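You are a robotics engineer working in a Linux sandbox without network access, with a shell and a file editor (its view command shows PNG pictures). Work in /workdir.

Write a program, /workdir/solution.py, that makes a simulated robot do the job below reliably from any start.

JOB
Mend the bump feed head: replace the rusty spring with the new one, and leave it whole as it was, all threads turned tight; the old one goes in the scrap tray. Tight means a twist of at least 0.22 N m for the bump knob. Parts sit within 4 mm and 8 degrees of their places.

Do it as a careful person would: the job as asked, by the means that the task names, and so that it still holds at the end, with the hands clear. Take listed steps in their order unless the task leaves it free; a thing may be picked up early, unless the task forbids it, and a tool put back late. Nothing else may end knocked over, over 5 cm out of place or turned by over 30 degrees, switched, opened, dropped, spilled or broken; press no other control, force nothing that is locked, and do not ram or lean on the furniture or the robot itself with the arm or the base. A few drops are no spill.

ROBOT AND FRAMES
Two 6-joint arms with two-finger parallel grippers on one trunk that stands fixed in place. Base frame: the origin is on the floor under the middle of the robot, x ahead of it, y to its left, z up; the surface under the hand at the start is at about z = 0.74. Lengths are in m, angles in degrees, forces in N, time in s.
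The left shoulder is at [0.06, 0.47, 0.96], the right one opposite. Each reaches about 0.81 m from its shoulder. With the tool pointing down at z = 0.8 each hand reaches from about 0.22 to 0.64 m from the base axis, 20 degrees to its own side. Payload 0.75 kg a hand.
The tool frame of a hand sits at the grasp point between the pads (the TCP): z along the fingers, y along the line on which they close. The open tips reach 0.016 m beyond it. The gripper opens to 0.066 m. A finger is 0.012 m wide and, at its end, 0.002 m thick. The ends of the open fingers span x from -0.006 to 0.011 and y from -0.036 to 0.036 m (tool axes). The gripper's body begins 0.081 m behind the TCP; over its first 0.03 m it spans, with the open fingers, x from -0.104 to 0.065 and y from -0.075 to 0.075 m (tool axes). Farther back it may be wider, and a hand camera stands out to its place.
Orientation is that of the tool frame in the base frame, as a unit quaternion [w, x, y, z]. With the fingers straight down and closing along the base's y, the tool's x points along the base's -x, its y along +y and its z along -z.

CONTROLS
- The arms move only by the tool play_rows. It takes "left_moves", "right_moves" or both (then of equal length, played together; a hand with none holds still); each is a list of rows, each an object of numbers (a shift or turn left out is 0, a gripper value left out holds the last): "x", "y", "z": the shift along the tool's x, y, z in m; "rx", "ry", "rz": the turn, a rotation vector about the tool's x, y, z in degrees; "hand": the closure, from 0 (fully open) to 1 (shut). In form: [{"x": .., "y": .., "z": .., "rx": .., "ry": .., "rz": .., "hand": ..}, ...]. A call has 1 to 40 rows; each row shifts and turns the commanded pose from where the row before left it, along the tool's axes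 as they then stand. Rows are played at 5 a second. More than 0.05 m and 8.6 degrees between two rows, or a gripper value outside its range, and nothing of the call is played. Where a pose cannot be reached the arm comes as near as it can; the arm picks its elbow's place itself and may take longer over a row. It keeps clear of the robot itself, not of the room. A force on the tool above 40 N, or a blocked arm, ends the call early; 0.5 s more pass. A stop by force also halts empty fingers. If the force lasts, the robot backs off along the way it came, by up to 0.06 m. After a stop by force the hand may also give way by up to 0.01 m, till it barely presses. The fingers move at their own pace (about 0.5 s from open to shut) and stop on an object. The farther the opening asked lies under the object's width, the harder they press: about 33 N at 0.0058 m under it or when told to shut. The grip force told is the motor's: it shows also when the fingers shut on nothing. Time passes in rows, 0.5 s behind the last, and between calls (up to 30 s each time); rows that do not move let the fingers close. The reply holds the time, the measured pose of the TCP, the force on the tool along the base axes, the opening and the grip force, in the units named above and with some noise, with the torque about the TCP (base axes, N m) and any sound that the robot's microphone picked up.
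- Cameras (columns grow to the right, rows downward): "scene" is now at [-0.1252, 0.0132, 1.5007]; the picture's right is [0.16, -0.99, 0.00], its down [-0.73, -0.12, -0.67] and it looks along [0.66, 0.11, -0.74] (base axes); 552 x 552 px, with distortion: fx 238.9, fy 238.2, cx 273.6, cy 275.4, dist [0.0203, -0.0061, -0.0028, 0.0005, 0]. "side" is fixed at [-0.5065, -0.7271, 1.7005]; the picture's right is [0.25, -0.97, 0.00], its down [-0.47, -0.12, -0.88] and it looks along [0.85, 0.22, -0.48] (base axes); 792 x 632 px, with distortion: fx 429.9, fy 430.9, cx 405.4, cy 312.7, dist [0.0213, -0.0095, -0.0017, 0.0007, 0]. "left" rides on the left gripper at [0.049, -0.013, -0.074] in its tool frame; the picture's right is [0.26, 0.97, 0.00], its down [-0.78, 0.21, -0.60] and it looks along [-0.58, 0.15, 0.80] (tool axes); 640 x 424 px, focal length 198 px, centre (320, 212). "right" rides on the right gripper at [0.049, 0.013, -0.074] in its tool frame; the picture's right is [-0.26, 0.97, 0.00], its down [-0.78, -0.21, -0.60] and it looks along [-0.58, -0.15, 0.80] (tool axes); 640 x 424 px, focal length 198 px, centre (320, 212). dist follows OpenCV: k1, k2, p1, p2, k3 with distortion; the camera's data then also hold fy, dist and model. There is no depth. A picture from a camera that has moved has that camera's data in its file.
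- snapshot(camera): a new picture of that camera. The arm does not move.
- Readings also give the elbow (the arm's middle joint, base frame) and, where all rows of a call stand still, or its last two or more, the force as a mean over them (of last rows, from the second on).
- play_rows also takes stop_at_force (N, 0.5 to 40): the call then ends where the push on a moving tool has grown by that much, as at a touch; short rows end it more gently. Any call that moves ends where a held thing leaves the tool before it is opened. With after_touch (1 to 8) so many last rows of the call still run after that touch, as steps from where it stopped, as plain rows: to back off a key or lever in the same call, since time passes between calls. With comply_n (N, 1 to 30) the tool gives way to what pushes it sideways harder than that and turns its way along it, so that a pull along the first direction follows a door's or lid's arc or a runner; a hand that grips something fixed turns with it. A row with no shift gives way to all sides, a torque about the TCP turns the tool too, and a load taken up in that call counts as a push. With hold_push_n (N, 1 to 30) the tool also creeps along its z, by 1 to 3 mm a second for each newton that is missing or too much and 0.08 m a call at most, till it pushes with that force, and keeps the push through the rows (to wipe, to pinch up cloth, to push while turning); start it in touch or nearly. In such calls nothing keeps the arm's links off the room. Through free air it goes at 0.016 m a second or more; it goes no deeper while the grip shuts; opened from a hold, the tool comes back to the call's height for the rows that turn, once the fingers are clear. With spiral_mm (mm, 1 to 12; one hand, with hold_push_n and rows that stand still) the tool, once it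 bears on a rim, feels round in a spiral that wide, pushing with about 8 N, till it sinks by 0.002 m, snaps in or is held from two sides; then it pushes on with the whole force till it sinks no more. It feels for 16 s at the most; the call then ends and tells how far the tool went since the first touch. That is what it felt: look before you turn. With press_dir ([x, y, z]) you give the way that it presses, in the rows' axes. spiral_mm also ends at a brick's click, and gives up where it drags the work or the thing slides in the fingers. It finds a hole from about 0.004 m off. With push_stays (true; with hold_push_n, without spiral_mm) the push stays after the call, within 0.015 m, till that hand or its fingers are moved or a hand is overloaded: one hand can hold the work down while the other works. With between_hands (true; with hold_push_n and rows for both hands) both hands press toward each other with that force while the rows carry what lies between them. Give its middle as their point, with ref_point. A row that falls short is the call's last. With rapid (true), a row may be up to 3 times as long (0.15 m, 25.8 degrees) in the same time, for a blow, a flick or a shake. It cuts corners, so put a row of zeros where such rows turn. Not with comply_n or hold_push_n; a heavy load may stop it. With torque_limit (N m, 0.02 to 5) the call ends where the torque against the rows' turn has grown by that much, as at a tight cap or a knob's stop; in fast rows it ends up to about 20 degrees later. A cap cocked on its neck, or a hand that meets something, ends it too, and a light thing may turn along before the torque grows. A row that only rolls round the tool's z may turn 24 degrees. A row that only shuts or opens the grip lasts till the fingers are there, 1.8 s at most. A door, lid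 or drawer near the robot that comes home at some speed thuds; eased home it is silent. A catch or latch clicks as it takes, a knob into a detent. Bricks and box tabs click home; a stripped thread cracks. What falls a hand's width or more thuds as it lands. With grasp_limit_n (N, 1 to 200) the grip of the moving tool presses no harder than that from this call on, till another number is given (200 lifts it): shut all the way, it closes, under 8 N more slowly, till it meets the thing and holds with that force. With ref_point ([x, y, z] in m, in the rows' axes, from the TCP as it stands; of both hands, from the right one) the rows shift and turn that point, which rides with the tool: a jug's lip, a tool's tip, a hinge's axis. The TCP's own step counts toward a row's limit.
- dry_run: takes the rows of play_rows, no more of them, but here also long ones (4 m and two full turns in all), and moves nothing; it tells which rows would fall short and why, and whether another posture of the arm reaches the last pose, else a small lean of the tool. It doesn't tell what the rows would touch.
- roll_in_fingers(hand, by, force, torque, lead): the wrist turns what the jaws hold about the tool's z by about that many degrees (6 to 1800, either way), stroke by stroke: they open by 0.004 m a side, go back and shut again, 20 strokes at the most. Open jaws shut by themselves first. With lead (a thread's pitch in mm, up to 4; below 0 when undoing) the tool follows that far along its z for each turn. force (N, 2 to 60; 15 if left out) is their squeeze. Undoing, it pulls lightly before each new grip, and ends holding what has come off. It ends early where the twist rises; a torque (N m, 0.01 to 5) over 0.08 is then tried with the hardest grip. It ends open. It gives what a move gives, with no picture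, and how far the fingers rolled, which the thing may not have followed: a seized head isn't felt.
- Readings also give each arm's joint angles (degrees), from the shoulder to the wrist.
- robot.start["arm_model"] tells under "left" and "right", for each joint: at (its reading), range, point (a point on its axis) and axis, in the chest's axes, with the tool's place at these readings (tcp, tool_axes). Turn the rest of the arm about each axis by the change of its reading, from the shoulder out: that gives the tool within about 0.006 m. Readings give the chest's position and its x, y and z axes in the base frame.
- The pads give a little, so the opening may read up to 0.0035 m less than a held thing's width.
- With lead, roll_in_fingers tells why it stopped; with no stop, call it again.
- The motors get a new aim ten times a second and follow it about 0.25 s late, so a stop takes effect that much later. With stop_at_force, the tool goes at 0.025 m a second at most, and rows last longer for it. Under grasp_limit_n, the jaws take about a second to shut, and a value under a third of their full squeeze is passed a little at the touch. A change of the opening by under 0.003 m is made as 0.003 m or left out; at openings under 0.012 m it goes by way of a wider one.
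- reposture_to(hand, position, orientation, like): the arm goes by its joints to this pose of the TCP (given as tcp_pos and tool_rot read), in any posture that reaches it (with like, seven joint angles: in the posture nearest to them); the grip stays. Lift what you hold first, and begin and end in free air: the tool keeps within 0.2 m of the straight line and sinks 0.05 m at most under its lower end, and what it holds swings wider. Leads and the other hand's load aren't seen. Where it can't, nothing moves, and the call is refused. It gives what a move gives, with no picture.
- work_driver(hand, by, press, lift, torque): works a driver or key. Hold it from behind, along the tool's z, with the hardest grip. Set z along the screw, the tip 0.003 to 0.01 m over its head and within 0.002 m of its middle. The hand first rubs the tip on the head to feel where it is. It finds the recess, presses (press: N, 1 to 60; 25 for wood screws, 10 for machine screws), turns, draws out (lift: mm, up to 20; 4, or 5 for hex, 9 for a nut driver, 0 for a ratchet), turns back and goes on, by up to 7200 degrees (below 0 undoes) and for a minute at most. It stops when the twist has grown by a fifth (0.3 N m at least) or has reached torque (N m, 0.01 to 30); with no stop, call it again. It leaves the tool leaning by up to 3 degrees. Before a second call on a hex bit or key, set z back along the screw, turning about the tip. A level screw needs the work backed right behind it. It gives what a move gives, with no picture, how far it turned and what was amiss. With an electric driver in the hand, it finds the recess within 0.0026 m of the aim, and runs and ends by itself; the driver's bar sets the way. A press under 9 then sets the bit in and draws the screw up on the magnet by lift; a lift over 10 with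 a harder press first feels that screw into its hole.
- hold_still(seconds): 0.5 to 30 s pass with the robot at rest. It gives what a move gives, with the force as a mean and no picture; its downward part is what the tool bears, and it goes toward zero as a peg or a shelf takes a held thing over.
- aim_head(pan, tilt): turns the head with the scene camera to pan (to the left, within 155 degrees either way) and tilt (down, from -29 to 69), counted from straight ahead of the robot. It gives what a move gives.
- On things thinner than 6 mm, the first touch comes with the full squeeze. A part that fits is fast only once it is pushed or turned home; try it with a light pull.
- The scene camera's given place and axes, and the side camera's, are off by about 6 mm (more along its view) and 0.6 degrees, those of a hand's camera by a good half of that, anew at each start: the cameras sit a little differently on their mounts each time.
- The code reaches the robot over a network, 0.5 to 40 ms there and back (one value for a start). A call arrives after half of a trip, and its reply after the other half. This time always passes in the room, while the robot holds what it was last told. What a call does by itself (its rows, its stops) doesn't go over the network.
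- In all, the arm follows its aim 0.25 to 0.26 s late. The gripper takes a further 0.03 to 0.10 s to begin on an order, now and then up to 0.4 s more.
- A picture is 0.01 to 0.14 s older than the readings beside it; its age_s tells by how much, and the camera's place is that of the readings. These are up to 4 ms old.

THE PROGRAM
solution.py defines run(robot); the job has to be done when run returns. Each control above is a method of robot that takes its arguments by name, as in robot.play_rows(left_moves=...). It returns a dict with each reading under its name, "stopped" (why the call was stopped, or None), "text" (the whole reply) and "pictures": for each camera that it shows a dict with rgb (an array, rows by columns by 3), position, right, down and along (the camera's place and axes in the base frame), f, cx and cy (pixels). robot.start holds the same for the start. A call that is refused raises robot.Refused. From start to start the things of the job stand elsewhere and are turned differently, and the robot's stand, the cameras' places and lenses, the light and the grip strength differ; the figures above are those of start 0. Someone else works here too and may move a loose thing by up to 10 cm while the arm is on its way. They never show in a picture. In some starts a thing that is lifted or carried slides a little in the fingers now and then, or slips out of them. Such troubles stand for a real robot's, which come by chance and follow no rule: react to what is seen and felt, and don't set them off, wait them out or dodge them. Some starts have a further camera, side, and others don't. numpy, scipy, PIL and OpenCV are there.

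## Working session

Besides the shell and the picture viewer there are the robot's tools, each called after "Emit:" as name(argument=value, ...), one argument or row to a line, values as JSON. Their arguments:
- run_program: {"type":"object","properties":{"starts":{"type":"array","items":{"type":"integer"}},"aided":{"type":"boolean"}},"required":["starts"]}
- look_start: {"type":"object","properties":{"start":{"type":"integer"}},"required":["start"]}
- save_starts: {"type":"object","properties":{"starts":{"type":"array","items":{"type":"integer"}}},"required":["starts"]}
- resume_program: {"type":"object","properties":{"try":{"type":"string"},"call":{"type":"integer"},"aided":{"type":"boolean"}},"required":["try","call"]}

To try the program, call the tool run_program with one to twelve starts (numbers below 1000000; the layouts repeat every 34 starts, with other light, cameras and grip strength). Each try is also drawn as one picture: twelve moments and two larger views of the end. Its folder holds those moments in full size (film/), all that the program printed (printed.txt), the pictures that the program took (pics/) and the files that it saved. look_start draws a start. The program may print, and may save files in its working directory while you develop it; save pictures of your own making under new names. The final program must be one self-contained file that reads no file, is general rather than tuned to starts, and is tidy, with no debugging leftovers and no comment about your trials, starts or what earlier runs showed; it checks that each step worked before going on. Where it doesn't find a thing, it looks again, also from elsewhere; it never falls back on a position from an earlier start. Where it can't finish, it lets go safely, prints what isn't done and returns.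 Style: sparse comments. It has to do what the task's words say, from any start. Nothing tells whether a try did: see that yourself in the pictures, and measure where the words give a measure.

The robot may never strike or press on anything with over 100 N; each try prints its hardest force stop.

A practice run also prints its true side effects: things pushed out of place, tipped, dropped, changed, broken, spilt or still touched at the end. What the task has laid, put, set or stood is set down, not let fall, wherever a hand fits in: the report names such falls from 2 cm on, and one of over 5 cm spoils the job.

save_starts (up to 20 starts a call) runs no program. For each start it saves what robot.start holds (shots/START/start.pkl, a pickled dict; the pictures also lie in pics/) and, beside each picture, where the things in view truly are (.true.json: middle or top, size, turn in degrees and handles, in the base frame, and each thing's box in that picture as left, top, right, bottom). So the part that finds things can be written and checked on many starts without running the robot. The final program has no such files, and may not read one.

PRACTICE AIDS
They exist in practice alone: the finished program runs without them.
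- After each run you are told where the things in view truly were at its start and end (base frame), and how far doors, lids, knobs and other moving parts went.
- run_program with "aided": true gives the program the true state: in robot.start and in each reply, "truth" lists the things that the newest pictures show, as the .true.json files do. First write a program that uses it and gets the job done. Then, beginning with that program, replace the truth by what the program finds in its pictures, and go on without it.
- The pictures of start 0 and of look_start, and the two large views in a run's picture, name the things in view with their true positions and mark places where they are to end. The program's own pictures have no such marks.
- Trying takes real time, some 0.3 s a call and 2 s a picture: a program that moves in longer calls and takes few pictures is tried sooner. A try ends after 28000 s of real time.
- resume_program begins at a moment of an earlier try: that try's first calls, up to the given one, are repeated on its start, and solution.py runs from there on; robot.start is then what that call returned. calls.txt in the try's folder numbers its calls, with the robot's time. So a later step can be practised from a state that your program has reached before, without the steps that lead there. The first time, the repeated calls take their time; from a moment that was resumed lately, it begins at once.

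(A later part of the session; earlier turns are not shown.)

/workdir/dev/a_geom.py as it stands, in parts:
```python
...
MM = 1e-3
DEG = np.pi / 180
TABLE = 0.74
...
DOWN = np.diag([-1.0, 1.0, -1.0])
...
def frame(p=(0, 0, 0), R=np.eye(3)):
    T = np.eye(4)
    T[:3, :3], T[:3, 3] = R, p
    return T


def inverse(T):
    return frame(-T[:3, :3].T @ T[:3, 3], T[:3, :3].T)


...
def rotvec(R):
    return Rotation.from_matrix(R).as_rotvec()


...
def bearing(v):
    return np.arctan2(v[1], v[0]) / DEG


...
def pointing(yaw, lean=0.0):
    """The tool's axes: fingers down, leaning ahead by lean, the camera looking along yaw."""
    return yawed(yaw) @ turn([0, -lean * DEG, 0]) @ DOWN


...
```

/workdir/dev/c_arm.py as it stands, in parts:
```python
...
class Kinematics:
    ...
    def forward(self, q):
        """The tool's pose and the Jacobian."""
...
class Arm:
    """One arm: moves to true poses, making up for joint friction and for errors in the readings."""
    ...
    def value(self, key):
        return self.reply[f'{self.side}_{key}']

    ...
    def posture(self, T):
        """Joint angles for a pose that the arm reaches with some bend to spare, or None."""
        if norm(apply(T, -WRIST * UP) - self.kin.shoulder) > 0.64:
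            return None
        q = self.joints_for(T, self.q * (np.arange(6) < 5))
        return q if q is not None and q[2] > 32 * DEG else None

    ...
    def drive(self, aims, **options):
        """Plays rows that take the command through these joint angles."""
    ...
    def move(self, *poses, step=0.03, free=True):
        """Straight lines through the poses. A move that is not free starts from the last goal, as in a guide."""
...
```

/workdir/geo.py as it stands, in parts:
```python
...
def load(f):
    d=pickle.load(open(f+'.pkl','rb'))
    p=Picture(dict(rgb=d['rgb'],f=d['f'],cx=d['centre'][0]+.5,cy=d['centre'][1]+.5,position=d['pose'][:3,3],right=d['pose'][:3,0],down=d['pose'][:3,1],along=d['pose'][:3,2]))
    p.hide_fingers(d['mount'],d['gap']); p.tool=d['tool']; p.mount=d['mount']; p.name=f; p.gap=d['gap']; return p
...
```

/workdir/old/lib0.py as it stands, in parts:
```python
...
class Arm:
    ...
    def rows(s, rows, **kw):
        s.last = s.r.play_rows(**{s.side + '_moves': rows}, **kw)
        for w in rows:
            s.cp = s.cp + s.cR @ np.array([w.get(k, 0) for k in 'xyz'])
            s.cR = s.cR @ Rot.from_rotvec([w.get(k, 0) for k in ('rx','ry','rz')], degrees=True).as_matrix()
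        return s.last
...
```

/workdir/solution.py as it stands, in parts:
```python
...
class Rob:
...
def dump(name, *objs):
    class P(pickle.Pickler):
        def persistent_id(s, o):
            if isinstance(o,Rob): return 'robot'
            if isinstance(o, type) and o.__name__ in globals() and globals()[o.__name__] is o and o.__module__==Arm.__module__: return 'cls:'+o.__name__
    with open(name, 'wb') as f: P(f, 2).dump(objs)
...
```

```bash
cd /workdir && cat mock.py; ls runs; cat /tmp/mock_all.txt | cut -c1-150 | head -80
```

```text
import sys,os,pickle,json,glob,copy,numpy as np,cv2
from ortho import things
S={}; exec(compile(open('/workdir/solution.py').read(),'solution.py','exec'),S); globals().update({k:v for k,v in S.items() if k[0]!='_' and k not in('things','log')})
COL={'housing':(45,45,45),'spring':(170,170,175),'old spring':(110,55,35),'ring':(240,225,200),'spool':(130,130,135),'cover':(200,60,70),'knob':(40,40,42)}
class Mock:
    class Refused(Exception): pass
    def __init__(s,n,events=()):
        s.start=pickle.load(open(f'/workdir/shots/{n}/start.pkl','rb')); T=things(n); s.t=0; s.events=list(events)
        if n==33: T['scrap tray']=dict(centre=[.314,.037],yaw=-82)
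        s.H=on_table(T['head cover']['centre'],T['head cover']['yaw']+90); s.tray=on_table(T['scrap tray']['centre'],T['scrap tray']['yaw'])
        l=T.get('leaflet',dict(centre=[.7,.2],yaw=-90)); s.leaf=on_table(l['centre'],l['yaw']+90)
        s.parts={k:raised(s.H,SEAT[k]) for k in STACK}; s.parts['spring']=on_table(T['new spring']['centre'])
        s.thread=0.; s.snap=True; s.A={}
        for k in ('left','right'):
            class A: pass
            a=s.A[k]=A(); a.kin=Kinematics(s.start,k); a.q=np.array(s.start[k+'_joint angles'])[JOINTS]*DEG; a.cmd=a.T=a.kin.forward(a.q)[0]; a.gap=.066; a.held=None; a.F=np.zeros(3); a.tz=0; a.qc=a.q
            p=Picture(s.start['pictures'][k]); a.given=inverse(a.T)@p.given; a.mount=fit_mount(p,a.given,.066)
    def reply(s,text='',stopped=None,pics={}):
        r=dict(t=s.t,text=text,stopped=stopped,pictures=pics)
        for k,a in s.A.items():
            j=np.zeros(7); j[JOINTS]=a.q/DEG
            r.update({k+'_joint angles':j.round(1),k+'_tcp_pos':a.T[:3,3].round(4),k+'_finger_gap':a.gap,k+'_contact_force':a.F,k+'_ft_torque':[0,0,a.tz],k+'_finger_force':0})
        return r
    def axial(s,P): return norm(P[:2,3]-s.H[:2,3])<6*MM
    def floor(s,name,P):
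        if s.axial(P): return TABLE+MM*(89+min(s.thread,9.5) if name=='knob' else 60.8 if name=='cover' and not s.snap else SEAT[name])
        return TABLE+4*MM*all(abs(apply(inverse(s.tray),P[:3,3])[:2])<TRAY[:2]*MM)
    def play_rows(s,left_moves=None,right_moves=None,torque_limit=None,**o):
        a=s.A['left' if left_moves else 'right']; text=''; rows=left_moves or right_moves; assert len(rows)<=40; s.t+=.5
        for row in rows:
            g=lambda *k:np.array([row.get(i,0.) for i in k]); s.t+=.2
            assert norm(g('x','y','z'))<=.05 and (norm(g('rx','ry','rz'))<=8.6 or not g('x','y','rx','ry').any() and abs(row['rz'])<=24),row
            assert all(type(v) in (float,int,np.float64) for v in row.values())
            cmd=a.cmd@frame(g('x','y','z'),turn(g('rx','ry','rz')*DEG)); q=a.kin.solve(cmd,a.qc)
            if q is None: a.cmd=a.T; return s.reply('out of reach')
            a.cmd,a.qc=cmd,q; T=cmd; a.F=np.zeros(3); a.tz=0
            if a.held:
                P=T@a.grip; was=a.T@a.grip
                if a.held=='knob' and s.axial(P) and was[2,3]<TABLE+98.6*MM:
                    s.thread=min(9.6,s.thread-row.get('rz',0)/360*1.3); a.tz=.1
                    if s.thread<0:
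                        s.thread=0; a.tz=.6
                        if torque_limit: a.cmd,a.qc=a.T,a.q; return s.reply('','the torque grew')
                elif a.held=='knob': s.thread=9.6
                low=s.floor(a.held,P); d=low-P[2,3]
                if a.held=='cover' and s.axial(P):
                    if s.snap and d<-12*MM: s.snap=False; text='heard: pop'
                    elif not s.snap and d>18*MM: s.snap=True; text='heard: snap'; d-=2.5*MM
                if d>0 or s.axial(P) and (a.held=='cover' and s.snap or a.held=='knob' and s.thread<9): T=frame(UP*d)@T; a.F=UP*d*1300
            a.T=T; a.q=a.kin.solve(T,q)
            for e in list(s.events):
                if e(s,a): s.events.remove(e)
            if a.held: s.parts[a.held]=T@a.grip
            if 'hand' in row:
                gap=(1-row['hand'])*.066; s.t+=.5
                if a.held and gap>a.gap:
                    P=s.parts[a.held].copy(); fall=P[2,3]-s.floor(a.held,P)
                    if fall>3*MM: print('FALL',a.held,fall)
                    P[2,3]-=fall; s.parts[a.held]=P; a.held=None
                if not a.held:
                    for name,P in sorted(s.parts.items(),key=lambda i:-WIDTH[i[0]]):
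                        c=apply(P,UP*(GRIP[name]-8)*MM); d=apply(inverse(T),c)/MM-[0,0,8]
                        if gap<WIDTH[name]*MM<a.gap and abs(d[0])<9 and abs(d[1])<10 and abs(d[2])<7:
                            a.held=name; a.grip=inverse(T)@P; a.grip[1,3]*=s.axial(P); a.gap=(WIDTH[name]-1.5)*MM; break
                    else: a.gap=gap
        return s.reply(text)
    def snapshot(s,camera):
        a=s.A[camera]; C=a.T@a.mount; G=a.T@a.given; v,u=np.mgrid[:424,:640]
        rays=np.c_[(u.ravel()-319.5)/198,(v.ravel()-211.5)/198,np.ones(u.size)]@C[:3,:3].T; e=C[:3,3]
        def plane(T,z):
            E=apply(inverse(T),e); D=rays@T[:3,:3]; t=(z*MM-E[2])/D[:,2]; return np.where(t>0,t,np.inf),(E+t[:,None]*D)/MM
        im=np.full((u.size,3),(120.,115,110)); depth=np.full(u.size,np.inf)
        def put(t,k,c): k=k&(t<depth); depth[k]=t[k]; im[k]=c if np.ndim(c)==1 else c[k]
        t,P=plane(s.H,0); edge=max(.2,s.H[0,3]-.25)-s.H[0,3]; put(t,(P[:,0]>edge*1e3)&(P[:,1]>-420),(215,165,120))
        t,P=plane(s.H,3); put(t,(abs(P[:,0])<55)&(abs(P[:,1])<60),(160,75,45))
        t,P=plane(s.H,9.5); put(t,np.hypot(abs(P[:,0])-45,abs(P[:,1])-50)<4.1,(200,200,200))
        for z in (2,12,22): t,P=plane(s.tray,z); put(t,(abs(P[:,0])<65)&(abs(P[:,1])<50)&((z==2)|(abs(P[:,0])>58)|(abs(P[:,1])>43)),(150,150,155))
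        t,P=plane(s.leaf@frame([-.0965,0,0],turn([0,-54*DEG,0])),0); put(t,(P[:,0]>0)&(P[:,0]<328)&(abs(P[:,1])<210),(235,225,215))
        for name,T in [('housing',s.H),*s.parts.items()]:
            E=apply(inverse(T),e)/MM; D=rays@T[:3,:3]/MM; pr=np.array([c[:2] for c in PROFILES[name]],float); c=np.array([0,0,pr[:,1].mean()])-E
            k=np.flatnonzero(norm(np.cross(D,c),axis=1)/norm(D,axis=1)<1.5*norm(pr-[0,pr[:,1].mean()],axis=1).max())
            t=np.full(u.size,np.inf); t[k]=first_hit(name,E,D[k]); k=np.flatnonzero(t<depth); Q=E+t[k,None]*D[k]; Q=np.c_[norm(Q[:,:2],axis=1),Q[:,2]]
            A,B=pr[:-1],np.diff(pr,axis=0); w=(((Q[:,None]-A)*B).sum(2)/(B*B).sum(1)).clip(0,1); seg=norm(Q[:,None]-A-w[...,None]*B,axis=2).argmin(1)
            im[k]=np.array(COL[name])*np.where(B[seg,1]==0,1.05,.55+.12*(seg%3))[:,None]*(1+(name=='housing')*(seg>8)*1.5)[:,None]; depth[k]=t[k]
        rgb=cv2.GaussianBlur(im.reshape(424,640,3),(0,0),.7).clip(0,255).astype(np.uint8)
        shot=dict(rgb=rgb,f=198.,cx=320,cy=212,position=G[:3,3],right=G[:3,0],down=G[:3,1],along=G[:3,2])
        return s.reply(pics={camera:shot})
if __name__=='__main__':
    for n in sys.argv[1:]:
        n,*ev=n.split(':'); os.chdir('/workdir'); E={}; exec(open('mock_events.py').read(),globals(),E) if ev else 0
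        m=Mock(int(n),[eval(x,E) for x in ev]); os.makedirs(f'/tmp/mock/{n}',exist_ok=True); os.chdir(f'/tmp/mock/{n}'); os.system('rm -f *'); S['KEEP']=False; S['LOG'][0]=None; S['G_'].update(calls=0,job=None)
        print('---',n,ev); S['run'](m)
        print('   ',{k:tuple(((P[:3,3]-(s:=m.tray if k=='old spring' else m.H)[:3,3])*1e3).round().astype(int).tolist()) for k,P in m.parts.items()},m.thread,m.snap)
003_start0
004_start0
005_start0
006_start0
007_start0
008_start0
009_start0
010_start0
011_start0
012_start0
013_start0
014_start0
015_start0
016_start20
016_start25
016_start3
016_start33
017_start20
017_start3
017_start33
017_start8
--- 0 []
[18 20s] head [407.7  66.5] left {'tray': ('[  22.3 -250.5]', 90), 'spring': ('[-111.7  -36.5]', 0)}
[308 406s] DONE
[308 406s] real 20 cpu 21
    {'old spring': (2, -2, 4), 'ring': (0, 0, 60), 'spool': (0, 0, 40), 'cover': (0, 0, 58), 'knob': (0, 0, 89), 'spring': (0, 0, 34)} 0.0 True
--- 1 []
[18 20s] head [378.9 182.2] left {'tray': ('[  -0.9 -252.2]', 84), 'spring': ('[-38.9 107.8]', 0)}
[307 407s] DONE
[307 407s] real 20 cpu 40
    {'old spring': (0, 1, 4), 'ring': (0, 0, 60), 'spool': (0, 1, 40), 'cover': (0, 0, 58), 'knob': (0, -1, 89), 'spring': (1, 1, 34)} 0.0 True
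--- 2 []
[18 20s] head [478.8  99.9] left {'tray': ('[  31.2 -129.9]', 162), 'spring': ('[-150.8 -201.9]', 0)}
[324 433s] DONE
[324 433s] real 19 cpu 57
    {'old spring': (2, -1, 4), 'ring': (0, 0, 60), 'spool': (0, 0, 40), 'cover': (0, 0, 58), 'knob': (0, 0, 89), 'spring': (0, 1, 34)} 0.0 True
--- 3 []
[18 21s] head [366.6  67.7] left {'tray': ('[  29.4 -249.7]', 90), 'spring': ('[ 81.4 -83.7]', 0)}
[328 438s] DONE
[328 438s] real 17 cpu 75
    {'old spring': (2, 0, 4), 'ring': (0, 0, 60), 'spool': (0, 0, 40), 'cover': (0, 0, 58), 'knob': (0, 0, 89), 'spring': (0, 0, 34)} 0.0 True
--- 4 []
[18 20s] head [446.5 142.7] left {'tray': ('[  25.5 -250.7]', 90), 'spring': ('[-104.5  103.3]', 0)}
[305 407s] DONE
[305 407s] real 17 cpu 92
    {'old spring': (1, -2, 4), 'ring': (0, 0, 60), 'spool': (0, 0, 40), 'cover': (0, -1, 58), 'knob': (0, 0, 89), 'spring': (0, 0, 34)} 0.0 True
--- 5 []
[18 20s] head [419.6 217.6] left {'tray': ('[  18.4 -251.6]', 90), 'spring': ('[-109.6  -95.6]', 0)}
[312 411s] DONE
[312 411s] real 18 cpu 110
    {'old spring': (-8, -1, 4), 'ring': (1, 0, 60), 'spool': (1, 0, 40), 'cover': (1, 0, 58), 'knob': (-1, 0, 89), 'spring': (1, 0, 34)} 0.0 True
--- 6 []
[18 20s] head [411.9 177.4] left {'tray': ('[  28.1 -251.4]', 90), 'spring': ('[-125.9  -35.4]', 0)}
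[309 408s] DONE
[309 408s] real 17 cpu 128
    {'old spring': (1, 0, 4), 'ring': (0, 0, 60), 'spool': (0, 0, 40), 'cover': (1, 1, 58), 'knob': (0, 0, 89), 'spring': (0, 0, 34)} 0.0 True
--- 7 []
[18 20s] head [414.2 133.5] left {'tray': ('[ -64.2 -197.5]', 72), 'spring': ('[  71.8 -107.5]', 0)}
[305 400s] DONE
[305 400s] real 18 cpu 147
    {'old spring': (-1, 29, 4), 'ring': (0, 0, 60), 'spool': (0, 0, 40), 'cover': (0, 0, 58), 'knob': (0, 0, 89), 'spring': (0, 0, 34)} 0.0 True
--- 8 []
[18 20s] head [418.7  22.8] left {'tray': ('[  25.3 -250.8]', 90), 'spring': ('[ -50.7 -118.8]', 0)}
[208 270s] FAILED in 7 putting the ring in Failed('the ring is not seated')
[208 270s] real 11 cpu 159
    {'old spring': (-132, 182, 0), 'ring': (1, 0, 60), 'spool': (11, 130, 0), 'cover': (-142, 37, 0), 'knob': (-77, 116, 0), 'spring': (0, 0, 34)} 9.6
--- 9 []
[18 20s] head [426.3  74.2] left {'tray': ('[   5.7 -252.2]', 90), 'spring': ('[-108.3   43.8]', 0)}
[310 409s] DONE
[310 409s] real 18 cpu 177
    {'old spring': (1, 1, 4), 'ring': (0, 1, 60), 'spool': (0, 1, 40), 'cover': (0, 0, 58), 'knob': (0, 0, 89), 'spring': (0, 0, 34)} 0.0 True
--- 10 []
[18 21s] head [385.5 200.5] left {'tray': ('[  28.5 -250.5]', 90), 'spring': ('[ -65.5 -152.5]', 0)}
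[306 407s] DONE
[306 407s] real 17 cpu 196
    {'old spring': (0, -1, 4), 'ring': (0, 0, 60), 'spool': (0, 0, 40), 'cover': (0, 0, 58), 'knob': (0, 0, 89), 'spring': (0, 0, 34)} 0.0 True
--- 11 []
[18 20s] head [378.4 116.9] left {'tray': ('[  25.6 -250.9]', 90), 'spring': ('[ -84.4 -124.9]', 0)}
[309 406s] DONE
[309 406s] real 18 cpu 214
    {'old spring': (2, -4, 4), 'ring': (0, -1, 60), 'spool': (1, 0, 40), 'cover': (1, 0, 58), 'knob': (-1, 1, 89), 'spring': (1, 0, 34)} 0.0 True
--- 12 []
[18 20s] head [352.8 142.2] left {'tray': ('[  33.2 -250.2]', 90), 'spring': ('[  23.2 -138.2]', 0)}
[310 407s] DONE
[310 407s] real 18 cpu 233
    {'old spring': (1, 1, 4), 'ring': (1, 0, 60), 'spool': (1, 1, 40), 'cover': (1, 1, 58), 'knob': (0, 1, 89), 'spring': (1, 0, 34)} 0.0 True
--- 13 []
[18 20s] head [380.1 122.8] left {'tray': ('[  27.9 -250.8]', 90), 'spring': ('[  37.9 -138.8]', 0)}
[324 433s] DONE
[324 433s] real 18 cpu 252
    {'old spring': (1, -1, 4), 'ring': (0, 0, 60), 'spool': (0, 1, 40), 'cover': (0, 0, 58), 'knob': (0, 0, 89), 'spring': (0, 0, 34)} 0.0 True
--- 14 []
[18 21s] head [442.9  86.1] left {'tray': ('[   1.1 -252.1]', 84), 'spring': ('[-120.9 -270.1]', 0)}
[326 433s] DONE
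[326 433s] real 19 cpu 271
    {'old spring': (1, 1, 4), 'ring': (0, -1, 60), 'spool': (0, 0, 40), 'cover': (0, 0, 58), 'knob': (-1, 0, 89), 'spring': (0, 0, 34)} 0.0 True
--- 15 []
[18 20s] head [428.1  80.9] left {'tray': ('[  23.9 -250.9]', 90), 'spring': ('[ -60.1 -116.9]', 0)}
[324 432s] DONE
[324 432s] real 19 cpu 291
    {'old spring': (2, -2, 4), 'ring': (1, 0, 60), 'spool': (1, 0, 40), 'cover': (0, 0, 58), 'knob': (0, 0, 89), 'spring': (0, 0, 34)} 0.0 True
```

```bash
cd /workdir && tail -25 runs/017_start3/log.txt | cut -c1-420; cat runs/017_start3/printed.txt | head; tail -3 runs/017_start3/calls.txt; ls runs/017_start3 | head -50
```

```text
  77   131 # FAILED in 2 taking the cover out Failed('the left arm was stopped')
  77   131 Traceback (most recent call last):
  File "solution.py", line 1325, in run
    step(*args)
    ~~~~^^^^^^^
  File "solution.py", line 1077, in take_off
    self.put_aside(arm, arm)
    ~~~~~~~~~~~~~~^^^^^^^^^^
  File "solution.py", line 1027, in put_aside
    self.set_down(arm, T)
    ~~~~~~~~~~~~~^^^^^^^^
  File "solution.py", line 1002, in set_down
    self.travel(arm, raised(T, 12))
    ~~~~~~~~~~~^^^^^^^^^^^^^^^^^^^^
  File "solution.py", line 815, in travel
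    self.go(arm, T)
    ~~~~~~~^^^^^^^^
  File "solution.py", line 834, in go
    arm.move(*corners, T, step=0.04)
    ~~~~~~~~^^^^^^^^^^^^^^^^^^^^^^^^
  File "solution.py", line 528, in move
    raise Failed(f'the {self.side} arm was stopped')
<run_path>.Failed: the left arm was stopped

  77   131 # real 172 cpu 5
[18 23s] head [366.6  67.7] left {'tray': ('[  27.4 -251.7]', 90), 'spring': ('[ 83.4 -83.7]', 0)}
[77 131s] STOP  ["left hand out of reach, approached as far as the arm can: row 10 (row 10: the arm would meet the robot's body; short by 0.008 m and 0.0 degrees)"]
[77 131s] FAILED in 2 taking the cover out Failed('the left arm was stopped')
[77 131s] real 172 cpu 5
75 128.2 s play_rows
76 128.2 s snapshot
77 130.9 s play_rows
calls.txt
chart0.png
chart1.png
film
film.png
k003.npz
k005.npz
k009.npz
k012.npz
k014.npz
k018.npz
k020.npz
k051.npz
k063.npz
k076.npz
log.txt
o000.jpg
o003.jpg
o005.jpg
o009.jpg
o012.jpg
o014.jpg
o018.jpg
o020.jpg
o051.jpg
o063.jpg
o076.jpg
pics
printed.txt
s0.pkl
s1.pkl
s2.pkl
solution.py
```

```bash
cd /workdir && grep -n "=====" runs/017_start20/log.txt; sed -n 1,140p runs/017_start20/log.txt | cut -c1-200
```

```text
6:   0     0 ===== 0 finding the things
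34:  20    25 ===== 1 taking the knob out
80:  54   106 ===== 2 taking the cover out
116:  78   133 ===== 3 taking the spool out
146:  97   156 ===== 4 taking the ring out
175: 115   177 ===== 5 taking the old spring out
208: 136   202 ===== 6 putting the spring in
278: 180   258 ===== 7 putting the ring in
   0     0       TRUTH new spring [0.478, 0.077, 0.753] yaw 172.0 tilt 0 [0.74, 0.766]
   0     0       TRUTH wound spool [0.47, -0.07, 0.805] yaw -90.0 tilt 0 [0.78, 0.829]
   0     0       TRUTH head cover [0.47, -0.07, 0.812] yaw -90.0 tilt 0 [0.798, 0.825]
   0     0       TRUTH bump knob [0.47, -0.07, 0.841] yaw -90.0 tilt 0 [0.829, 0.852]
   0     0       TRUTH scrap tray [0.485, -0.201, 0.751] yaw 163.0 tilt 0 [0.74, 0.762]
   0     0 ===== 0 finding the things
   0     0  CAND cover []
   0     0  CAND cover [('[450. -64.]', 0, 0.29), ('[422. -52.]', 0, 0.17)]
   1     3    r go.move 8 p [ 279.5 -397.7  273. ] e [-0.5  1.8  3. ] F [5 3 3] Tz -0.11 gap 66.0   
   2     6    l go.move 9 p [383.5 117.9 290. ] e [ 0.6 -0.8 -0. ] F [  9 -12   4] Tz 0.07 gap 66.0   
   3     6  CAND cover [('[458. -62.]', 0, 0.17)]
   4     8    l go.move 6 p [-74.6  97.7 255.8] e [-2.8  0.  -4.2] F [-1  2  0] Tz -0.02 gap 66.0   
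   5     8  LOOK l True 0.82 392 [-10.3  -0.8   2.    0.3  -1.5  -1.3]
   6    10    l go.move 9 p [-62.5  87.  228.9] e [ 1.1  0.6 -1.1] F [-9  9  0] Tz -0.07 gap 66.0   
   7    10  LOOK l True 0.81 379 [-0.8 -0.1 -0.8  0.1 -0.1  0.1]
   8    11    l go.move 1 p [-62.8  86.6 228.3] e [ 0.5 -0.3  0.1] F [-4  5 -2] Tz -0.07 gap 66.0   
   9    12    l go.spin 4 p [-63.   86.5 228.2] e [ 0.3 -0.2  0. ] F [-7  8 -2] Tz 0.08 gap 66.0   
  10    13    l go.move 1 p [-62.7  87.7 229.3] e [ 0.8  1.3 -0.7] F [-8 10 -3] Tz 0.14 gap 66.0   
  11    13  LOOK l True 0.84 376 [-0.1 -0.3  0.2 -0.   0.  -0.1]
  12    17       TRUTH hose coupler [0.32, 0.525, 0.765] yaw -90.0 tilt 0 [0.74, 0.79]
  12    17       TRUTH nozzle cap [0.395, 0.55, 0.748] yaw -90.0 tilt 0 [0.74, 0.756]
  12    17    l go.move 16 p [-176.4  468.5  272.6] e [ 0.4 -0.1  2.6] F [ 5 -2  3] Tz -0.1 gap 66.0   
  13    19    r go.move 10 p [-50.9 -50.2 248.6] e [ -1.9  -0.6 -11.4] F [-7 -8 -2] Tz -0.08 gap 66.0   
  14    19  LOOK r True 0.78 369 [-14.6   3.    1.8   1.3   1.1  -3.5]
  15    22    r go.move 9 p [-39.4 -47.4 231. ] e [ 3.9 -3.6  1. ] F [-8 -7 -2] Tz -0.08 gap 66.0   
  16    22  LOOK r True 0.76 344 [-1.3  1.1 -0.4  0.1  0.  -0.1]
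  17    23    r go.move 1 p [-40.3 -46.3 230.6] e [ 0.4 -0.   0. ] F [-8 -8 -2] Tz -0.04 gap 66.0   
  18    24    r go.spin 4 p [-39.2 -46.  230.8] e [1.3 0.4 0.3] F [-3 -4  0] Tz 0.09 gap 66.0   
  19    25    r go.move 1 p [-42.1 -44.4 230.4] e [ 1.2 -0.6  0.4] F [1 1 3] Tz 0.11 gap 66.0   
  20    25  LOOK r True 0.7 327 [ 0.3 -0.1  0.2 -0.2 -0.  -0. ]
  20    25  CAND tray [('[  13.3 -132.9]', 162, 0.95), ('[  43.3 -140.9]', 162, 0.54), ('[ -16.7 -124.9]', 162, 0.51), ('[-296.7   25.1]', 90, 0.45)]
  20    25  CAND spring [('[ 13.3 149.1]', 0, 0.83), ('[151.3  93.1]', 0, 0.56), ('[137.3 193.1]', 0, 0.53), ('[157.3  53.1]', 0, 0.51)]
  20    25 # head [456.7 -69.1] right {'tray': ('[  13.3 -132.9]', 162), 'spring': ('[ 13.3 149.1]', 0)}
  20    25 ===== 1 taking the knob out
  21    28    r go.move 8 p [  0.1   0.5 142.3] e [ 0.1  0.5 -0.2] F [-10 -11  -1] Tz -0.09 gap 66.0   
  22    28  LOOK r True 0.78 201 [-1.4  0.2 -1.3 -0.1 -0.2 -0.2]
  22    28  FIT knob 0.81 84 from [ 0.  0. 89.] to [ 0.2  0.3 88.7] tilt 0.9
  23    29    r grasp.set_gap 1 p [ -1.    1.1 140.9] e [ 0.5  0.8 -0.2] F [ -9 -10   0] Tz -0.12 gap 66.0   
  24    30    r grasp.move 3 p [  2.6   0.1 126.6] e [ 2.4 -0.1  1.5] F [2 2 3] Tz -0.13 gap 66.0   
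  25    32    r grasp.move 4 p [ -0.1   1.2 108.4] e [-0.3  1.   1.3] F [2 2 3] Tz -0.07 gap 66.0   
  26    33    r grasp.set_gap 1 p [ -0.1   0.8 107.9] e [-0.3  0.6  0.7] F [-12 -10   2] Tz -0.13 gap 43.5   
  27    35    r unscrew.spin 7 p [ -0.2   0.4 108.3] e [-0.   0.6  0.6] F [10  8  7] Tz -0.17 gap 43.5 foot 89.1  
  28    40    r regrip.spin 16 p [ -0.9  -1.3 101.8] e [-0.9 -1.  -5.9] F [-3 -5  0] Tz 0.02 gap 44.9 foot 82.6  
  29    43    r unscrew.spin 14 p [ -1.7   0.1 102.8] e [-1.6  0.3 -6. ] F [3 4 2] Tz -0.15 gap 44.9 foot 83.6  
  30    48    r regrip.spin 16 p [ -0.8  -0.9 102.3] e [-0.8 -0.6 -6.5] F [6 6 2] Tz 0.02 gap 43.3 foot 83.1  
  31    51       TRUTH bump knob [0.47, -0.07, 0.844] yaw -24.0 tilt 0 [0.832, 0.855]
  31    51    r unscrew.spin 14 p [ -1.7   0.1 103.6] e [-1.5  0.3 -6.4] F [6 5 2] Tz -0.16 gap 43.3 foot 84.3  
  32    56    r regrip.spin 16 p [ -1.   -1.1 103.6] e [-0.9 -0.9 -6.4] F [ 1  0 -1] Tz 0.1 gap 44.9 foot 84.4  
  33    60    r unscrew.spin 14 p [ -1.9   0.  104.4] e [-1.6  0.2 -6.6] F [-5 -5  0] Tz -0.12 gap 44.9 foot 85.2  
  34    64    r regrip.spin 16 p [ -1.1  -1.3 103.2] e [-1.1 -1.1 -7.8] F [-5 -6  0] Tz 0.07 gap 43.3 foot 84.0  
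  35    68    r unscrew.spin 14 p [ -2.3  -0.2 104.2] e [-2.1 -0.1 -7.9] F [-9 -9  0] Tz -0.14 gap 43.3 foot 85.0  
  36    73    r regrip.spin 16 p [ -0.7  -0.8 104.1] e [-0.6 -0.6 -8.1] F [3 2 1] Tz 0.08 gap 44.5 foot 84.9  
  37    76    r unscrew.spin 14 p [ -1.8   0.3 105.1] e [-1.5  0.4 -8.1] F [3 2 0] Tz -0.13 gap 44.5 foot 85.9  
  38    81    r regrip.spin 16 p [ -1.3  -1.5 104.7] e [-1.2 -1.3 -8.6] F [6 5 0] Tz 0.08 gap 43.9 foot 85.5  
  39    85    r unscrew.spin 14 p [ -2.2  -0.1 106. ] e [-1.9 -0.  -8.4] F [8 7 0] Tz -0.07 gap 43.5 foot 86.8  
  40    85    r unscrew.nudge 1 p [ -2.5  -0.2 106.3] e [ -2.1   0.  -23.1] F [ -6  -6 -12] Tz -0.07 gap 43.5 foot 87.1  
  41    86    r unscrew.nudge 1 p [ -2.3  -0.3 106.2] e [-2.1 -0.2 -8.2] F [6 6 0] Tz -0.07 gap 43.5 foot 87.0  
  42    91    r regrip.spin 16 p [ -1.2  -1.6 104.8] e [-1.1 -1.3 -9.6] F [-4 -6  1] Tz 0.09 gap 43.5 foot 85.6  
  43    94       TRUTH bump knob [0.47, -0.071, 0.85] yaw 96.0 tilt 1 [0.839, 0.862]
  43    94    r unscrew.spin 14 p [  0.7   0.6 108.4] e [ 1.   0.7 -7.1] F [ 4  3 -2] Tz -0.13 gap 43.3 foot 89.2  
  44    95       TRUTH bump knob [0.464, -0.074, 0.855] yaw 97.0 tilt 3 [0.842, 0.868]
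  44    95    r unscrew.nudge 1 p [ -4.8  -2.9 112.2] e [ -4.4  -2.7 -18.3] F [-2 -2 -4] Tz -0.08 gap 43.3 foot 93.0  
  45    96       TRUTH bump knob [0.468, -0.072, 0.861] yaw 97.0 tilt 3 [0.848, 0.874]
  45    96    r take_off.move 3 p [ -0.9  -0.6 118.7] e [-1.5 -0.5 -1.5] F [-13 -13  -1] Tz -0.1 gap 43.3 foot 99.5  
  46    97       TRUTH bump knob [0.471, -0.074, 0.869] yaw 97.0 tilt 3 [0.856, 0.883]
  46    97    r take_off.move 3 p [  2.2  -3.  127.1] e [ 1.6 -2.9 -3.2] F [-1  0 -5] Tz -0.06 gap 43.3 foot 107.9  
  47    98       TRUTH bump knob [0.47, -0.071, 0.877] yaw 97.0 tilt 2 [0.864, 0.89]
  47    98    r take_off.move 1 p [  1.8  -0.  134.6] e [1.2 0.1 2. ] F [ 3  2 -4] Tz 0.1 gap 43.3 foot 115.4  
  48    98  LOOK r True 0.78 203 [-1.5 -0.2 -0.1 -0.   0.  -0. ]
  48    98  FIT knob 0.39 58 from [  1.2  -0.4 115.2] to [ -0.1  -2.1 113.8] tilt 4.9
  49    99    r go.move 1 p [  0.   -0.2 135.3] e [-0.3  0.2  0.7] F [-2 -2 -4] Tz 0.1 gap 43.3 foot 116.1  
  50   101       TRUTH bump knob [0.473, -0.068, 0.882] yaw -58.0 tilt 1 [0.87, 0.894]
  50   101    r go.spin 7 p [  0.7   1.1 140.3] e [-0.7  1.   5.7] F [-3 -4 -3] Tz 0.11 gap 43.3 foot 121.1  
  51   103       TRUTH bump knob [0.364, -0.162, 0.778] yaw -57.0 tilt 1 [0.766, 0.79]
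  51   103    r go.move 10 p [-109.4  -89.4   35.7] e [-0.4  0.7  4.5] F [1 1 2] Tz 0.0 gap 43.3 foot 16.5  
  52   104    r release.nudge 1 p [-109.9  -90.5   35.3] e [-0.8 -0.4  0.6] F [1 0 1] Tz 0.02 gap 43.3 foot 16.1  
  53   105       TRUTH bump knob [0.367, -0.164, 0.751] yaw -57.0 tilt 0 [0.74, 0.763]
  53   105    r release.set_gap 1 p [-110.3  -91.6   35.4] e [-1.3 -1.5  0.7] F [0 1 0] Tz -0.02 gap 64.3   
  54   106    r release.move 6 p [-111.5  -93.3   81.4] e [-1.2 -1.7  1. ] F [ 0 -1 -5] Tz -0.07 gap 64.3   
  54   106 ===== 2 taking the cover out
  55   109    r go.move 9 p [  1.3   0.3 123.3] e [ 0.6 -0.4 -6.1] F [-13 -12  -1] Tz -0.03 gap 64.3   
  56   109  LOOK r True 0.74 288 [ 0.5 -0.1 -0.1 -0.  -0.   0. ]
  56   109  FIT cover 0.72 201 from [ 0.   0.  58.3] to [-0.   0.  58.3] tilt 0.1
  57   110    r grasp.set_gap 1 p [  2.4   0.3 123.6] e [ 0.8 -0.3 -5.8] F [-14 -12   0] Tz -0.03 gap 64.3   
  58   111    r grasp.move 4 p [  1.9   1.8 107.6] e [1.2 1.1 1.3] F [15 15 -1] Tz 0.01 gap 64.3   
  59   113    r grasp.move 5 p [ 0.5  0.9 90.2] e [-0.2  0.2  1.8] F [2 2 2] Tz -0.1 gap 64.3   
  60   114    r grasp.set_gap 1 p [ 0.6  0.9 89.5] e [-0.1  0.2  1.1] F [0 0 5] Tz -0.13 gap 51.7   
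  61   115    r pull_off.nudge 1 p [ 0.5  0.9 89.4] e [-0.1  0.2 -2.9] F [-3 -4 -1] Tz -0.12 gap 51.7 foot 58.3  
  62   116    r pull_off.nudge 1 p [ 0.4  0.9 89.5] e [-0.2  0.3 -6.8] F [-8 -9 -5] Tz -0.14 gap 51.7 foot 58.4  
  63   116    r pull_off.nudge 1 p [ 0.4  0.8 89.5] e [ -0.1   0.2 -10.9] F [ -9  -8 -10] Tz -0.09 gap 51.7 foot 58.4  
  64   117    r pull_off.nudge 1 p [ 0.3  0.8 89.7] e [ -0.2   0.3 -14.8] F [ -4  -4 -11] Tz -0.1 gap 51.7 foot 58.5  
  65   118       TRUTH head cover [0.469, -0.071, 0.816] yaw -90.0 tilt 0 [0.803, 0.83]
  65   118    r pull_off.nudge 1 p [-0.5 -0.  94.2] e [ -1.   -0.5 -14.3] F [-1  0 -6] Tz -0.14 gap 51.7 foot 63.0  ['heard: pop']
  66   119       TRUTH head cover [0.469, -0.071, 0.822] yaw -90.0 tilt 1 [0.808, 0.836]
  66   119    r take_off.move 3 p [-0.2  0.5 99.9] e [-1.  -0.7 -2.3] F [-14 -12  -1] Tz -0.07 gap 51.7 foot 68.8  
  67   120       TRUTH head cover [0.47, -0.07, 0.832] yaw -93.0 tilt 0 [0.819, 0.846]
  67   120    r take_off.move 4 p [ -0.    0.6 110.4] e [-0.9 -0.6 -1.7] F [-2 -2 -5] Tz 0.04 gap 51.7 foot 79.3  
  68   121       TRUTH head cover [0.47, -0.069, 0.849] yaw -93.0 tilt 0 [0.835, 0.863]
  68   121    r take_off.move 3 p [  0.9   2.  127.3] e [0.  0.8 1.1] F [-2 -2 -4] Tz 0.05 gap 51.7 foot 96.2  
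  69   123       TRUTH head cover [0.471, -0.069, 0.867] yaw -93.0 tilt 0 [0.853, 0.881]
  69   123    r take_off.move 4 p [  1.2   1.4 145.1] e [0.4 0.2 0.6] F [ 8  8 -2] Tz 0.07 gap 51.7 foot 114.0  
  70   123  LOOK r True 0.76 111 [ 0.2 -0.3 -0.6  0.1  0.  -0. ]
  70   123  FIT cover 0.72 183 from [  0.4  -0.3 113.8] to [  0.8   0.4 113.6] tilt 0.2
  71   125       TRUTH head cover [0.329, -0.072, 0.768] yaw -84.0 tilt 1 [0.754, 0.783]
  71   125    r go.move 10 p [-141.3    3.2   46.4] e [-0.8 -2.3  3.1] F [0 2 3] Tz -0.03 gap 51.2 foot 15.1  
  72   126       TRUTH head cover [0.327, -0.075, 0.756] yaw -84.0 tilt 1 [0.741, 0.771]
  72   126    r lower.move 3 p [-142.8    0.4   33.8] e [-2.3 -5.2 -4.6] F [-5 -8  1] Tz 0.08 gap 51.2 foot 2.4  
  73   128       TRUTH head cover [0.328, -0.073, 0.754] yaw -84.0 tilt 0 [0.74, 0.768]
  73   128    r lower.move 2 p [-141.6    2.    31.5] e [-1.1 -3.6 -1.8] F [-6 -8  5] Tz 0.09 gap 51.2 foot 0.2  
  74   128       TRUTH head cover [0.329, -0.072, 0.753] yaw -84.0 tilt 0 [0.74, 0.767]
  74   128    r lower.move 2 p [-140.9    3.2   31.4] e [-0.4 -2.4  3.1] F [-5 -7 11] Tz 0.08 gap 51.2 foot 0.1  
  75   129    r lower.move 2 p [-140.     4.2   31. ] e [ 0.5 -1.4  7.7] F [-6 -8 17] Tz -0.03 gap 51.2 foot -0.3  
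  76   130    r release.nudge 1 p [-139.9    4.3   31. ] e [ 0.6 -1.2  0.9] F [-3 -3  8] Tz 0.04 gap 51.2 foot -0.4  
  77   131    r release.set_gap 1 p [-140.5    3.3   27.4] e [-0.  -2.2 -2.6] F [-2 -2  4] Tz -0.06 gap 66.0   
  78   133    r release.move 6 p [-140.5    2.1   71.9] e [ 0.1 -1.2 -0.6] F [-1 -2 -5] Tz -0.06 gap 66.0   
  78   133 ===== 3 taking the spool out
  79   135    r go.move 9 p [ -0.1  -0.2 124.3] e [-0.8 -0.9 -5.1] F [-13 -13  -1] Tz 0.11 gap 66.0   
  80   135  LOOK r True 0.75 351 [ 0.4  0.3 -0.3 -0.   0.1  0.1]
  80   135  FIT spool 0.78 201 from [ 0.  0. 40.] to [-0.   0.  41.2] tilt 0.3
  81   136    r grasp.set_gap 1 p [ -0.    1.2 124.1] e [-1.   0.  -5.4] F [-14 -13  -1] Tz 0.03 gap 57.0   
  82   137    r grasp.move 3 p [  0.9   3.5 107.6] e [0.3 2.7 3.4] F [2 1 3] Tz 0.08 gap 57.0   
  83   138    r grasp.move 4 p [ 3.   0.8 85.8] e [ 2.4  0.1 -0.4] F [3 3 2] Tz 0.05 gap 57.0   
  84   139    r settle.move 2 p [ 0.7  2.2 86.6] e [0.1 1.5 0.4] F [14 13 -2] Tz 0.06 gap 57.0   
  85   141    r grasp.set_gap 1 p [ 0.2  1.9 86.5] e [-0.5  1.2  0.3] F [ 6  6 -1] Tz 0.04 gap 36.9   
  86   142       TRUTH wound spool [0.469, -0.07, 0.81] yaw -89.0 tilt 0 [0.785, 0.835]
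  86   142    r take_off.move 3 p [ 0.2  1.3 92.1] e [-0.  -0.6 -2.4] F [ 0  1 -6] Tz 0.03 gap 36.9 foot 46.8  
  87   143       TRUTH wound spool [0.47, -0.07, 0.822] yaw -89.0 tilt 0 [0.797, 0.848]
  87   143    r take_off.move 3 p [  0.6   1.7 104.3] e [ 0.4 -0.1 -0.2] F [ 5  4 -4] Tz 0.07 gap 36.9 foot 59.0  
  88   144       TRUTH wound spool [0.471, -0.068, 0.839] yaw -89.0 tilt 1 [0.813, 0.864]
  88   144    r take_off.move 3 p [  1.5   2.8 120.4] e [1.3 0.9 1.9] F [ 6  7 -3] Tz 0.11 gap 36.9 foot 75.1  
  89   146       TRUTH wound spool [0.47, -0.069, 0.878] yaw -90.0 tilt 0 [0.853, 0.903]
  89   146    r take_off.move 6 p [  0.8   2.2 160. ] e [0.6 0.3 1.2] F [-2 -3 -5] Tz 0.05 gap 36.9 foot 114.6  
  90   146  LOOK r True 0.62 184 [ 0.1  0.4 -0.3  0.   0.   0. ]
  90   146  FIT spool 0.79 138 from [  0.6  -0.1 114.5] to [  0.    1.  113.1] tilt 0.3
  91   149       TRUTH wound spool [0.336, -0.255, 0.776] yaw -94.0 tilt 0 [0.751, 0.801]
  91   149    r go.move 12 p [-137.7 -180.7   61.6] e [-5.5 -2.3  2.8] F [0 2 2] Tz -0.04 gap 36.7 foot 14.8  
  92   150       TRUTH wound spool [0.336, -0.256, 0.766] yaw -94.0 tilt 1 [0.74, 0.792]
  92   150    r lower.move 3 p [-137.6 -180.6   51.2] e [-5.4 -2.1 -2.5] F [-5 -2  4] Tz -0.09 gap 36.7 foot 4.5  
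  93   151       TRUTH wound spool [0.337, -0.255, 0.765] yaw -94.0 tilt 0 [0.74, 0.79]
  93   151    r lower.move 2 p [-136.1 -179.8   50.2] e [-4.  -1.4  1.5] F [-7 -5 12] Tz -0.07 gap 36.7 foot 3.5  
```

```bash
cd /workdir && cat > dev/x_body.py <<'EOF'

def run(robot):
    out=[]; rng=np.random.default_rng(1)
    for side in ('left','right'):
        A=Arm(robot,side); s=1 if side=='left' else -1
        for y in (-0.1,0,0.1,0.2,0.3,0.4):
            for swing in (-90,0,90):
                for z in (0.03,0.16):
                    if side=='right' and (swing or z>.1): continue
                    def pose(x):
                        p=np.array([x,s*y,TABLE+z]); return frame(p,pointing(bearing(p-A.kin.shoulder)+swing))
                    xs=np.arange(0.32,0.1,-0.01); P=[A.read]+[pose(x) for x in xs]; rows=[]
                    for a,b in zip(P,P[1:]):
                        D=inverse(a)@b; rows.append(dict(zip(('x','y','z','rx','ry','rz'),map(float,np.r_[D[:3,3],rotvec(D[:3,:3])/DEG]))))
                    r=robot.dry_run(**{side+'_moves':rows}); out.append((side,y,swing,z,r['text']))
    pickle.dump(out,open('body.pkl','wb'))
    # joint data
    data=[]
    for side in ('left','right'):
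        A=Arm(robot,side); s=1 if side=='left' else -1
        O=Arm(robot,'right' if side=='left' else 'left') if side=='left' else B
        O.move(frame([0.28,0.85*O.kin.shoulder[1],TABLE+0.27],DOWN)); B=A
        if side=='right':
            A=O0
        O0=O
        for k in range(14):
            while True:
                p=np.array([rng.uniform(.27,.47),s*rng.uniform(-.08,.36),TABLE+rng.uniform(.16,.29)])
                T=frame(p,pointing(bearing(p-A.kin.shoulder)+rng.uniform(-40,40)))
                if A.posture(T) is not None: break
            for d in [np.zeros(3)]+[rng.normal(size=3)*rng.choice([1.5,4,10])*MM for _ in range(4)]+[None]:
                q0=A.q
                try:
                    if d is None: A.drive([A.goal+A.lag])
                    else: T=frame(d)@T; A.move(T,step=.04)
                except Failed as e: print(e)
                data.append(dict(side=side,q0=q0,aim=A.aim,goal=A.goal,q=A.q,F=A.force,T=A.value('ft_torque'),J=A.kin.forward(A.q)[1],p=A.read,elbow=A.value('elbow'),kind='relax' if d is None else 'small' if d.any() else 'big',lag=A.lag.copy(),slack=A.slack.copy()))
    pickle.dump(data,open('joints.pkl','wb'))
EOF
cat dev/a_geom.py dev/b_vision.py dev/c_arm.py > solution.py; echo "import pickle" >> solution.py; cat dev/x_body.py >> solution.py; python3 -m py_compile solution.py
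```

```text
(no output)
```

Emit:
run_program(
  starts=[0,3,9],
)

```text
start 0: the program ran to its end; ended at 183 s after 209 calls; force stops 0; side effects: none; picture: runs/018_start0/film.png
truly, at the start (base frame, m): new spring middle [0.308, 0.045, 0.753], turned 14.0 degrees; head cover middle [0.42, 0.08, 0.812], turned -90.0 degrees; bump knob middle [0.42, 0.08, 0.841], turned -90.0 degrees; scrap tray top [0.44, -0.17, 0.744], turned -90.0 degrees; scrap tray middle [0.44, -0.17, 0.751], turned -90.0 degrees; leaflet middle [0.634, 0.032, 0.873], turned -99.0 degrees
truly, at the end (base frame, m): new spring middle [0.308, 0.045, 0.753], turned 14.0 degrees; head cover middle [0.42, 0.08, 0.812], turned -90.0 degrees; bump knob middle [0.42, 0.08, 0.841], turned -90.0 degrees; scrap tray top [0.44, -0.17, 0.744], turned -90.0 degrees; scrap tray middle [0.44, -0.17, 0.751], turned -90.0 degrees; leaflet middle [0.634, 0.032, 0.873], turned -99.0 degrees; hose coupler middle [0.27, 0.675, 0.765], turned -90.0 degrees; nozzle cap middle [0.345, 0.7, 0.748], turned -90.0 degrees
the right arm cannot reach [0.29  0.028 1.01 ]
the right arm cannot reach [0.293 0.026 1.011]
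the right arm cannot reach [0.292 0.025 1.012]

start 3: the program ran to its end; ended at 184 s after 209 calls; force stops 0; side effects: none; picture: runs/018_start3/film.png
truly, at the start (base frame, m): new spring middle [0.448, -0.006, 0.753], turned 73.0 degrees; wound spool middle [0.37, 0.08, 0.805], turned -90.0 degrees; head cover middle [0.37, 0.08, 0.812], turned -90.0 degrees; bump knob middle [0.37, 0.08, 0.841], turned -90.0 degrees; scrap tray top [0.39, -0.17, 0.744], turned -90.0 degrees; scrap tray middle [0.39, -0.17, 0.751], turned -90.0 degrees; leaflet middle [0.616, 0.011, 0.873], turned -100.0 degrees
truly, at the end (base frame, m): new spring middle [0.448, -0.006, 0.753], turned 73.0 degrees; head cover middle [0.37, 0.08, 0.812], turned -90.0 degrees; bump knob middle [0.37, 0.08, 0.841], turned -90.0 degrees; scrap tray top [0.39, -0.17, 0.744], turned -90.0 degrees; scrap tray middle [0.39, -0.17, 0.751], turned -90.0 degrees; leaflet middle [0.616, 0.011, 0.873], turned -100.0 degrees; hose coupler middle [0.22, 0.675, 0.765], turned -90.0 degrees; nozzle cap middle [0.295, 0.7, 0.748], turned -90.0 degrees
the right arm cannot reach [0.29  0.028 1.01 ]
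the right arm cannot reach [0.293 0.026 1.011]
the right arm cannot reach [0.292 0.025 1.012]

start 9: the program ran to its end; ended at 183 s after 209 calls; force stops 0; side effects: none; picture: runs/018_start9/film.png
truly, at the start (base frame, m): new spring middle [0.31, 0.118, 0.753], turned -150.0 degrees; head cover middle [0.42, 0.08, 0.812], turned -90.0 degrees; bump knob middle [0.42, 0.08, 0.841], turned -90.0 degrees; scrap tray top [0.44, -0.17, 0.744], turned -90.0 degrees; scrap tray middle [0.44, -0.17, 0.751], turned -90.0 degrees; leaflet middle [0.67, 0.0, 0.873], turned -88.0 degrees
truly, at the end (base frame, m): new spring middle [0.31, 0.118, 0.753], turned -150.0 degrees; head cover middle [0.42, 0.08, 0.812], turned -90.0 degrees; bump knob middle [0.42, 0.08, 0.841], turned -90.0 degrees; scrap tray top [0.44, -0.17, 0.744], turned -90.0 degrees; scrap tray middle [0.44, -0.17, 0.751], turned -90.0 degrees; leaflet middle [0.67, 0.0, 0.873], turned -88.0 degrees; hose coupler middle [0.27, 0.675, 0.765], turned -90.0 degrees; nozzle cap middle [0.345, 0.7, 0.748], turned -90.0 degrees
the right arm cannot reach [0.29  0.028 1.01 ]
the right arm cannot reach [0.293 0.026 1.011]
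the right arm cannot reach [0.292 0.025 1.012]
```

```bash
cd /workdir && python3 - <<'EOF'
import pickle,re,numpy as np
o=pickle.load(open('runs/018_start0/body.pkl','rb'))
print(o[4][4][:900])
xs=np.arange(0.32,0.1,-0.01)
for side,y,sw,z,t in o:
    m=re.findall(r'row (\d+): ([^;]*)',t)
    print(side,y,sw,z,[(round(xs[int(a)-1],2),b[:40]) for a,b in m[:1]], len(m))
EOF
```

```text
left hand would fall short: row 1, 2, 3, 4, 5, 6, 7, 12, 13, 14, 15, 16, 17, 18, 19, 20, 21, 22 (row 1: joint 2 at its end (1 is at the shoulder); short by 0.039 m and 2.0 degrees; no clear posture reaches the last pose from here)
left -0.1 -90 0.03 [(np.float64(0.32), 'joint 2 at its end (1 is at the shoulder')] 1
left -0.1 -90 0.16 [(np.float64(0.32), 'the arm would meet the other arm')] 1
left -0.1 0 0.03 [(np.float64(0.32), 'joint 2 at its end (1 is at the shoulder')] 1
left -0.1 0 0.16 [(np.float64(0.32), 'the arm would meet the other arm')] 1
left -0.1 90 0.03 [(np.float64(0.32), 'joint 2 at its end (1 is at the shoulder')] 1
left -0.1 90 0.16 [(np.float64(0.32), 'the arm would meet the other arm')] 1
left 0 -90 0.03 [(np.float64(0.21), "the arm would meet the robot's body")] 1
left 0 -90 0.16 [] 0
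left 0 0 0.03 [(np.float64(0.23), "the arm would meet the robot's body")] 1
left 0 0 0.16 [] 0
left 0 90 0.03 [(np.float64(0.21), "the arm would meet the robot's body")] 1
left 0 90 0.16 [] 0
left 0.1 -90 0.03 [(np.float64(0.22), "the arm would meet the robot's body")] 1
left 0.1 -90 0.16 [] 0
left 0.1 0 0.03 [(np.float64(0.23), "the arm would meet the robot's body")] 1
left 0.1 0 0.16 [] 0
left 0.1 90 0.03 [(np.float64(0.22), "the arm would meet the robot's body")] 1
left 0.1 90 0.16 [] 0
left 0.2 -90 0.03 [(np.float64(0.22), "the arm would meet the robot's body")] 1
left 0.2 -90 0.16 [] 0
left 0.2 0 0.03 [(np.float64(0.23), "the arm would meet the robot's body")] 1
left 0.2 0 0.16 [] 0
left 0.2 90 0.03 [(np.float64(0.22), "the arm would meet the robot's body")] 1
left 0.2 90 0.16 [] 0
left 0.3 -90 0.03 [(np.float64(0.23), "the arm would meet the robot's body")] 1
left 0.3 -90 0.16 [] 0
left 0.3 0 0.03 [(np.float64(0.23), "the arm would meet the robot's body")] 1
left 0.3 0 0.16 [] 0
left 0.3 90 0.03 [(np.float64(0.23), "the arm would meet the robot's body")] 1
left 0.3 90 0.16 [] 0
left 0.4 -90 0.03 [(np.float64(0.23), "the arm would meet the robot's body")] 1
left 0.4 -90 0.16 [(np.float64(0.18), "the arm would meet the robot's body")] 1
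left 0.4 0 0.03 [(np.float64(0.22), "the arm would meet the robot's body")] 1
left 0.4 0 0.16 [(np.float64(0.14), "the arm would meet the robot's body")] 1
left 0.4 90 0.03 [(np.float64(0.23), "the arm would meet the robot's body")] 1
left 0.4 90 0.16 [(np.float64(0.18), "the arm would meet the robot's body")] 1
right -0.1 0 0.03 [(np.float64(0.32), 'joint 2 at its end (1 is at the shoulder')] 1
right 0 0 0.03 [(np.float64(0.23), "the arm would meet the robot's body")] 1
right 0.1 0 0.03 [(np.float64(0.23), "the arm would meet the robot's body")] 1
right 0.2 0 0.03 [(np.float64(0.23), "the arm would meet the robot's body")] 1
right 0.3 0 0.03 [(np.float64(0.23), "the arm would meet the robot's body")] 1
right 0.4 0 0.03 [(np.float64(0.22), "the arm would meet the robot's body")] 1
```

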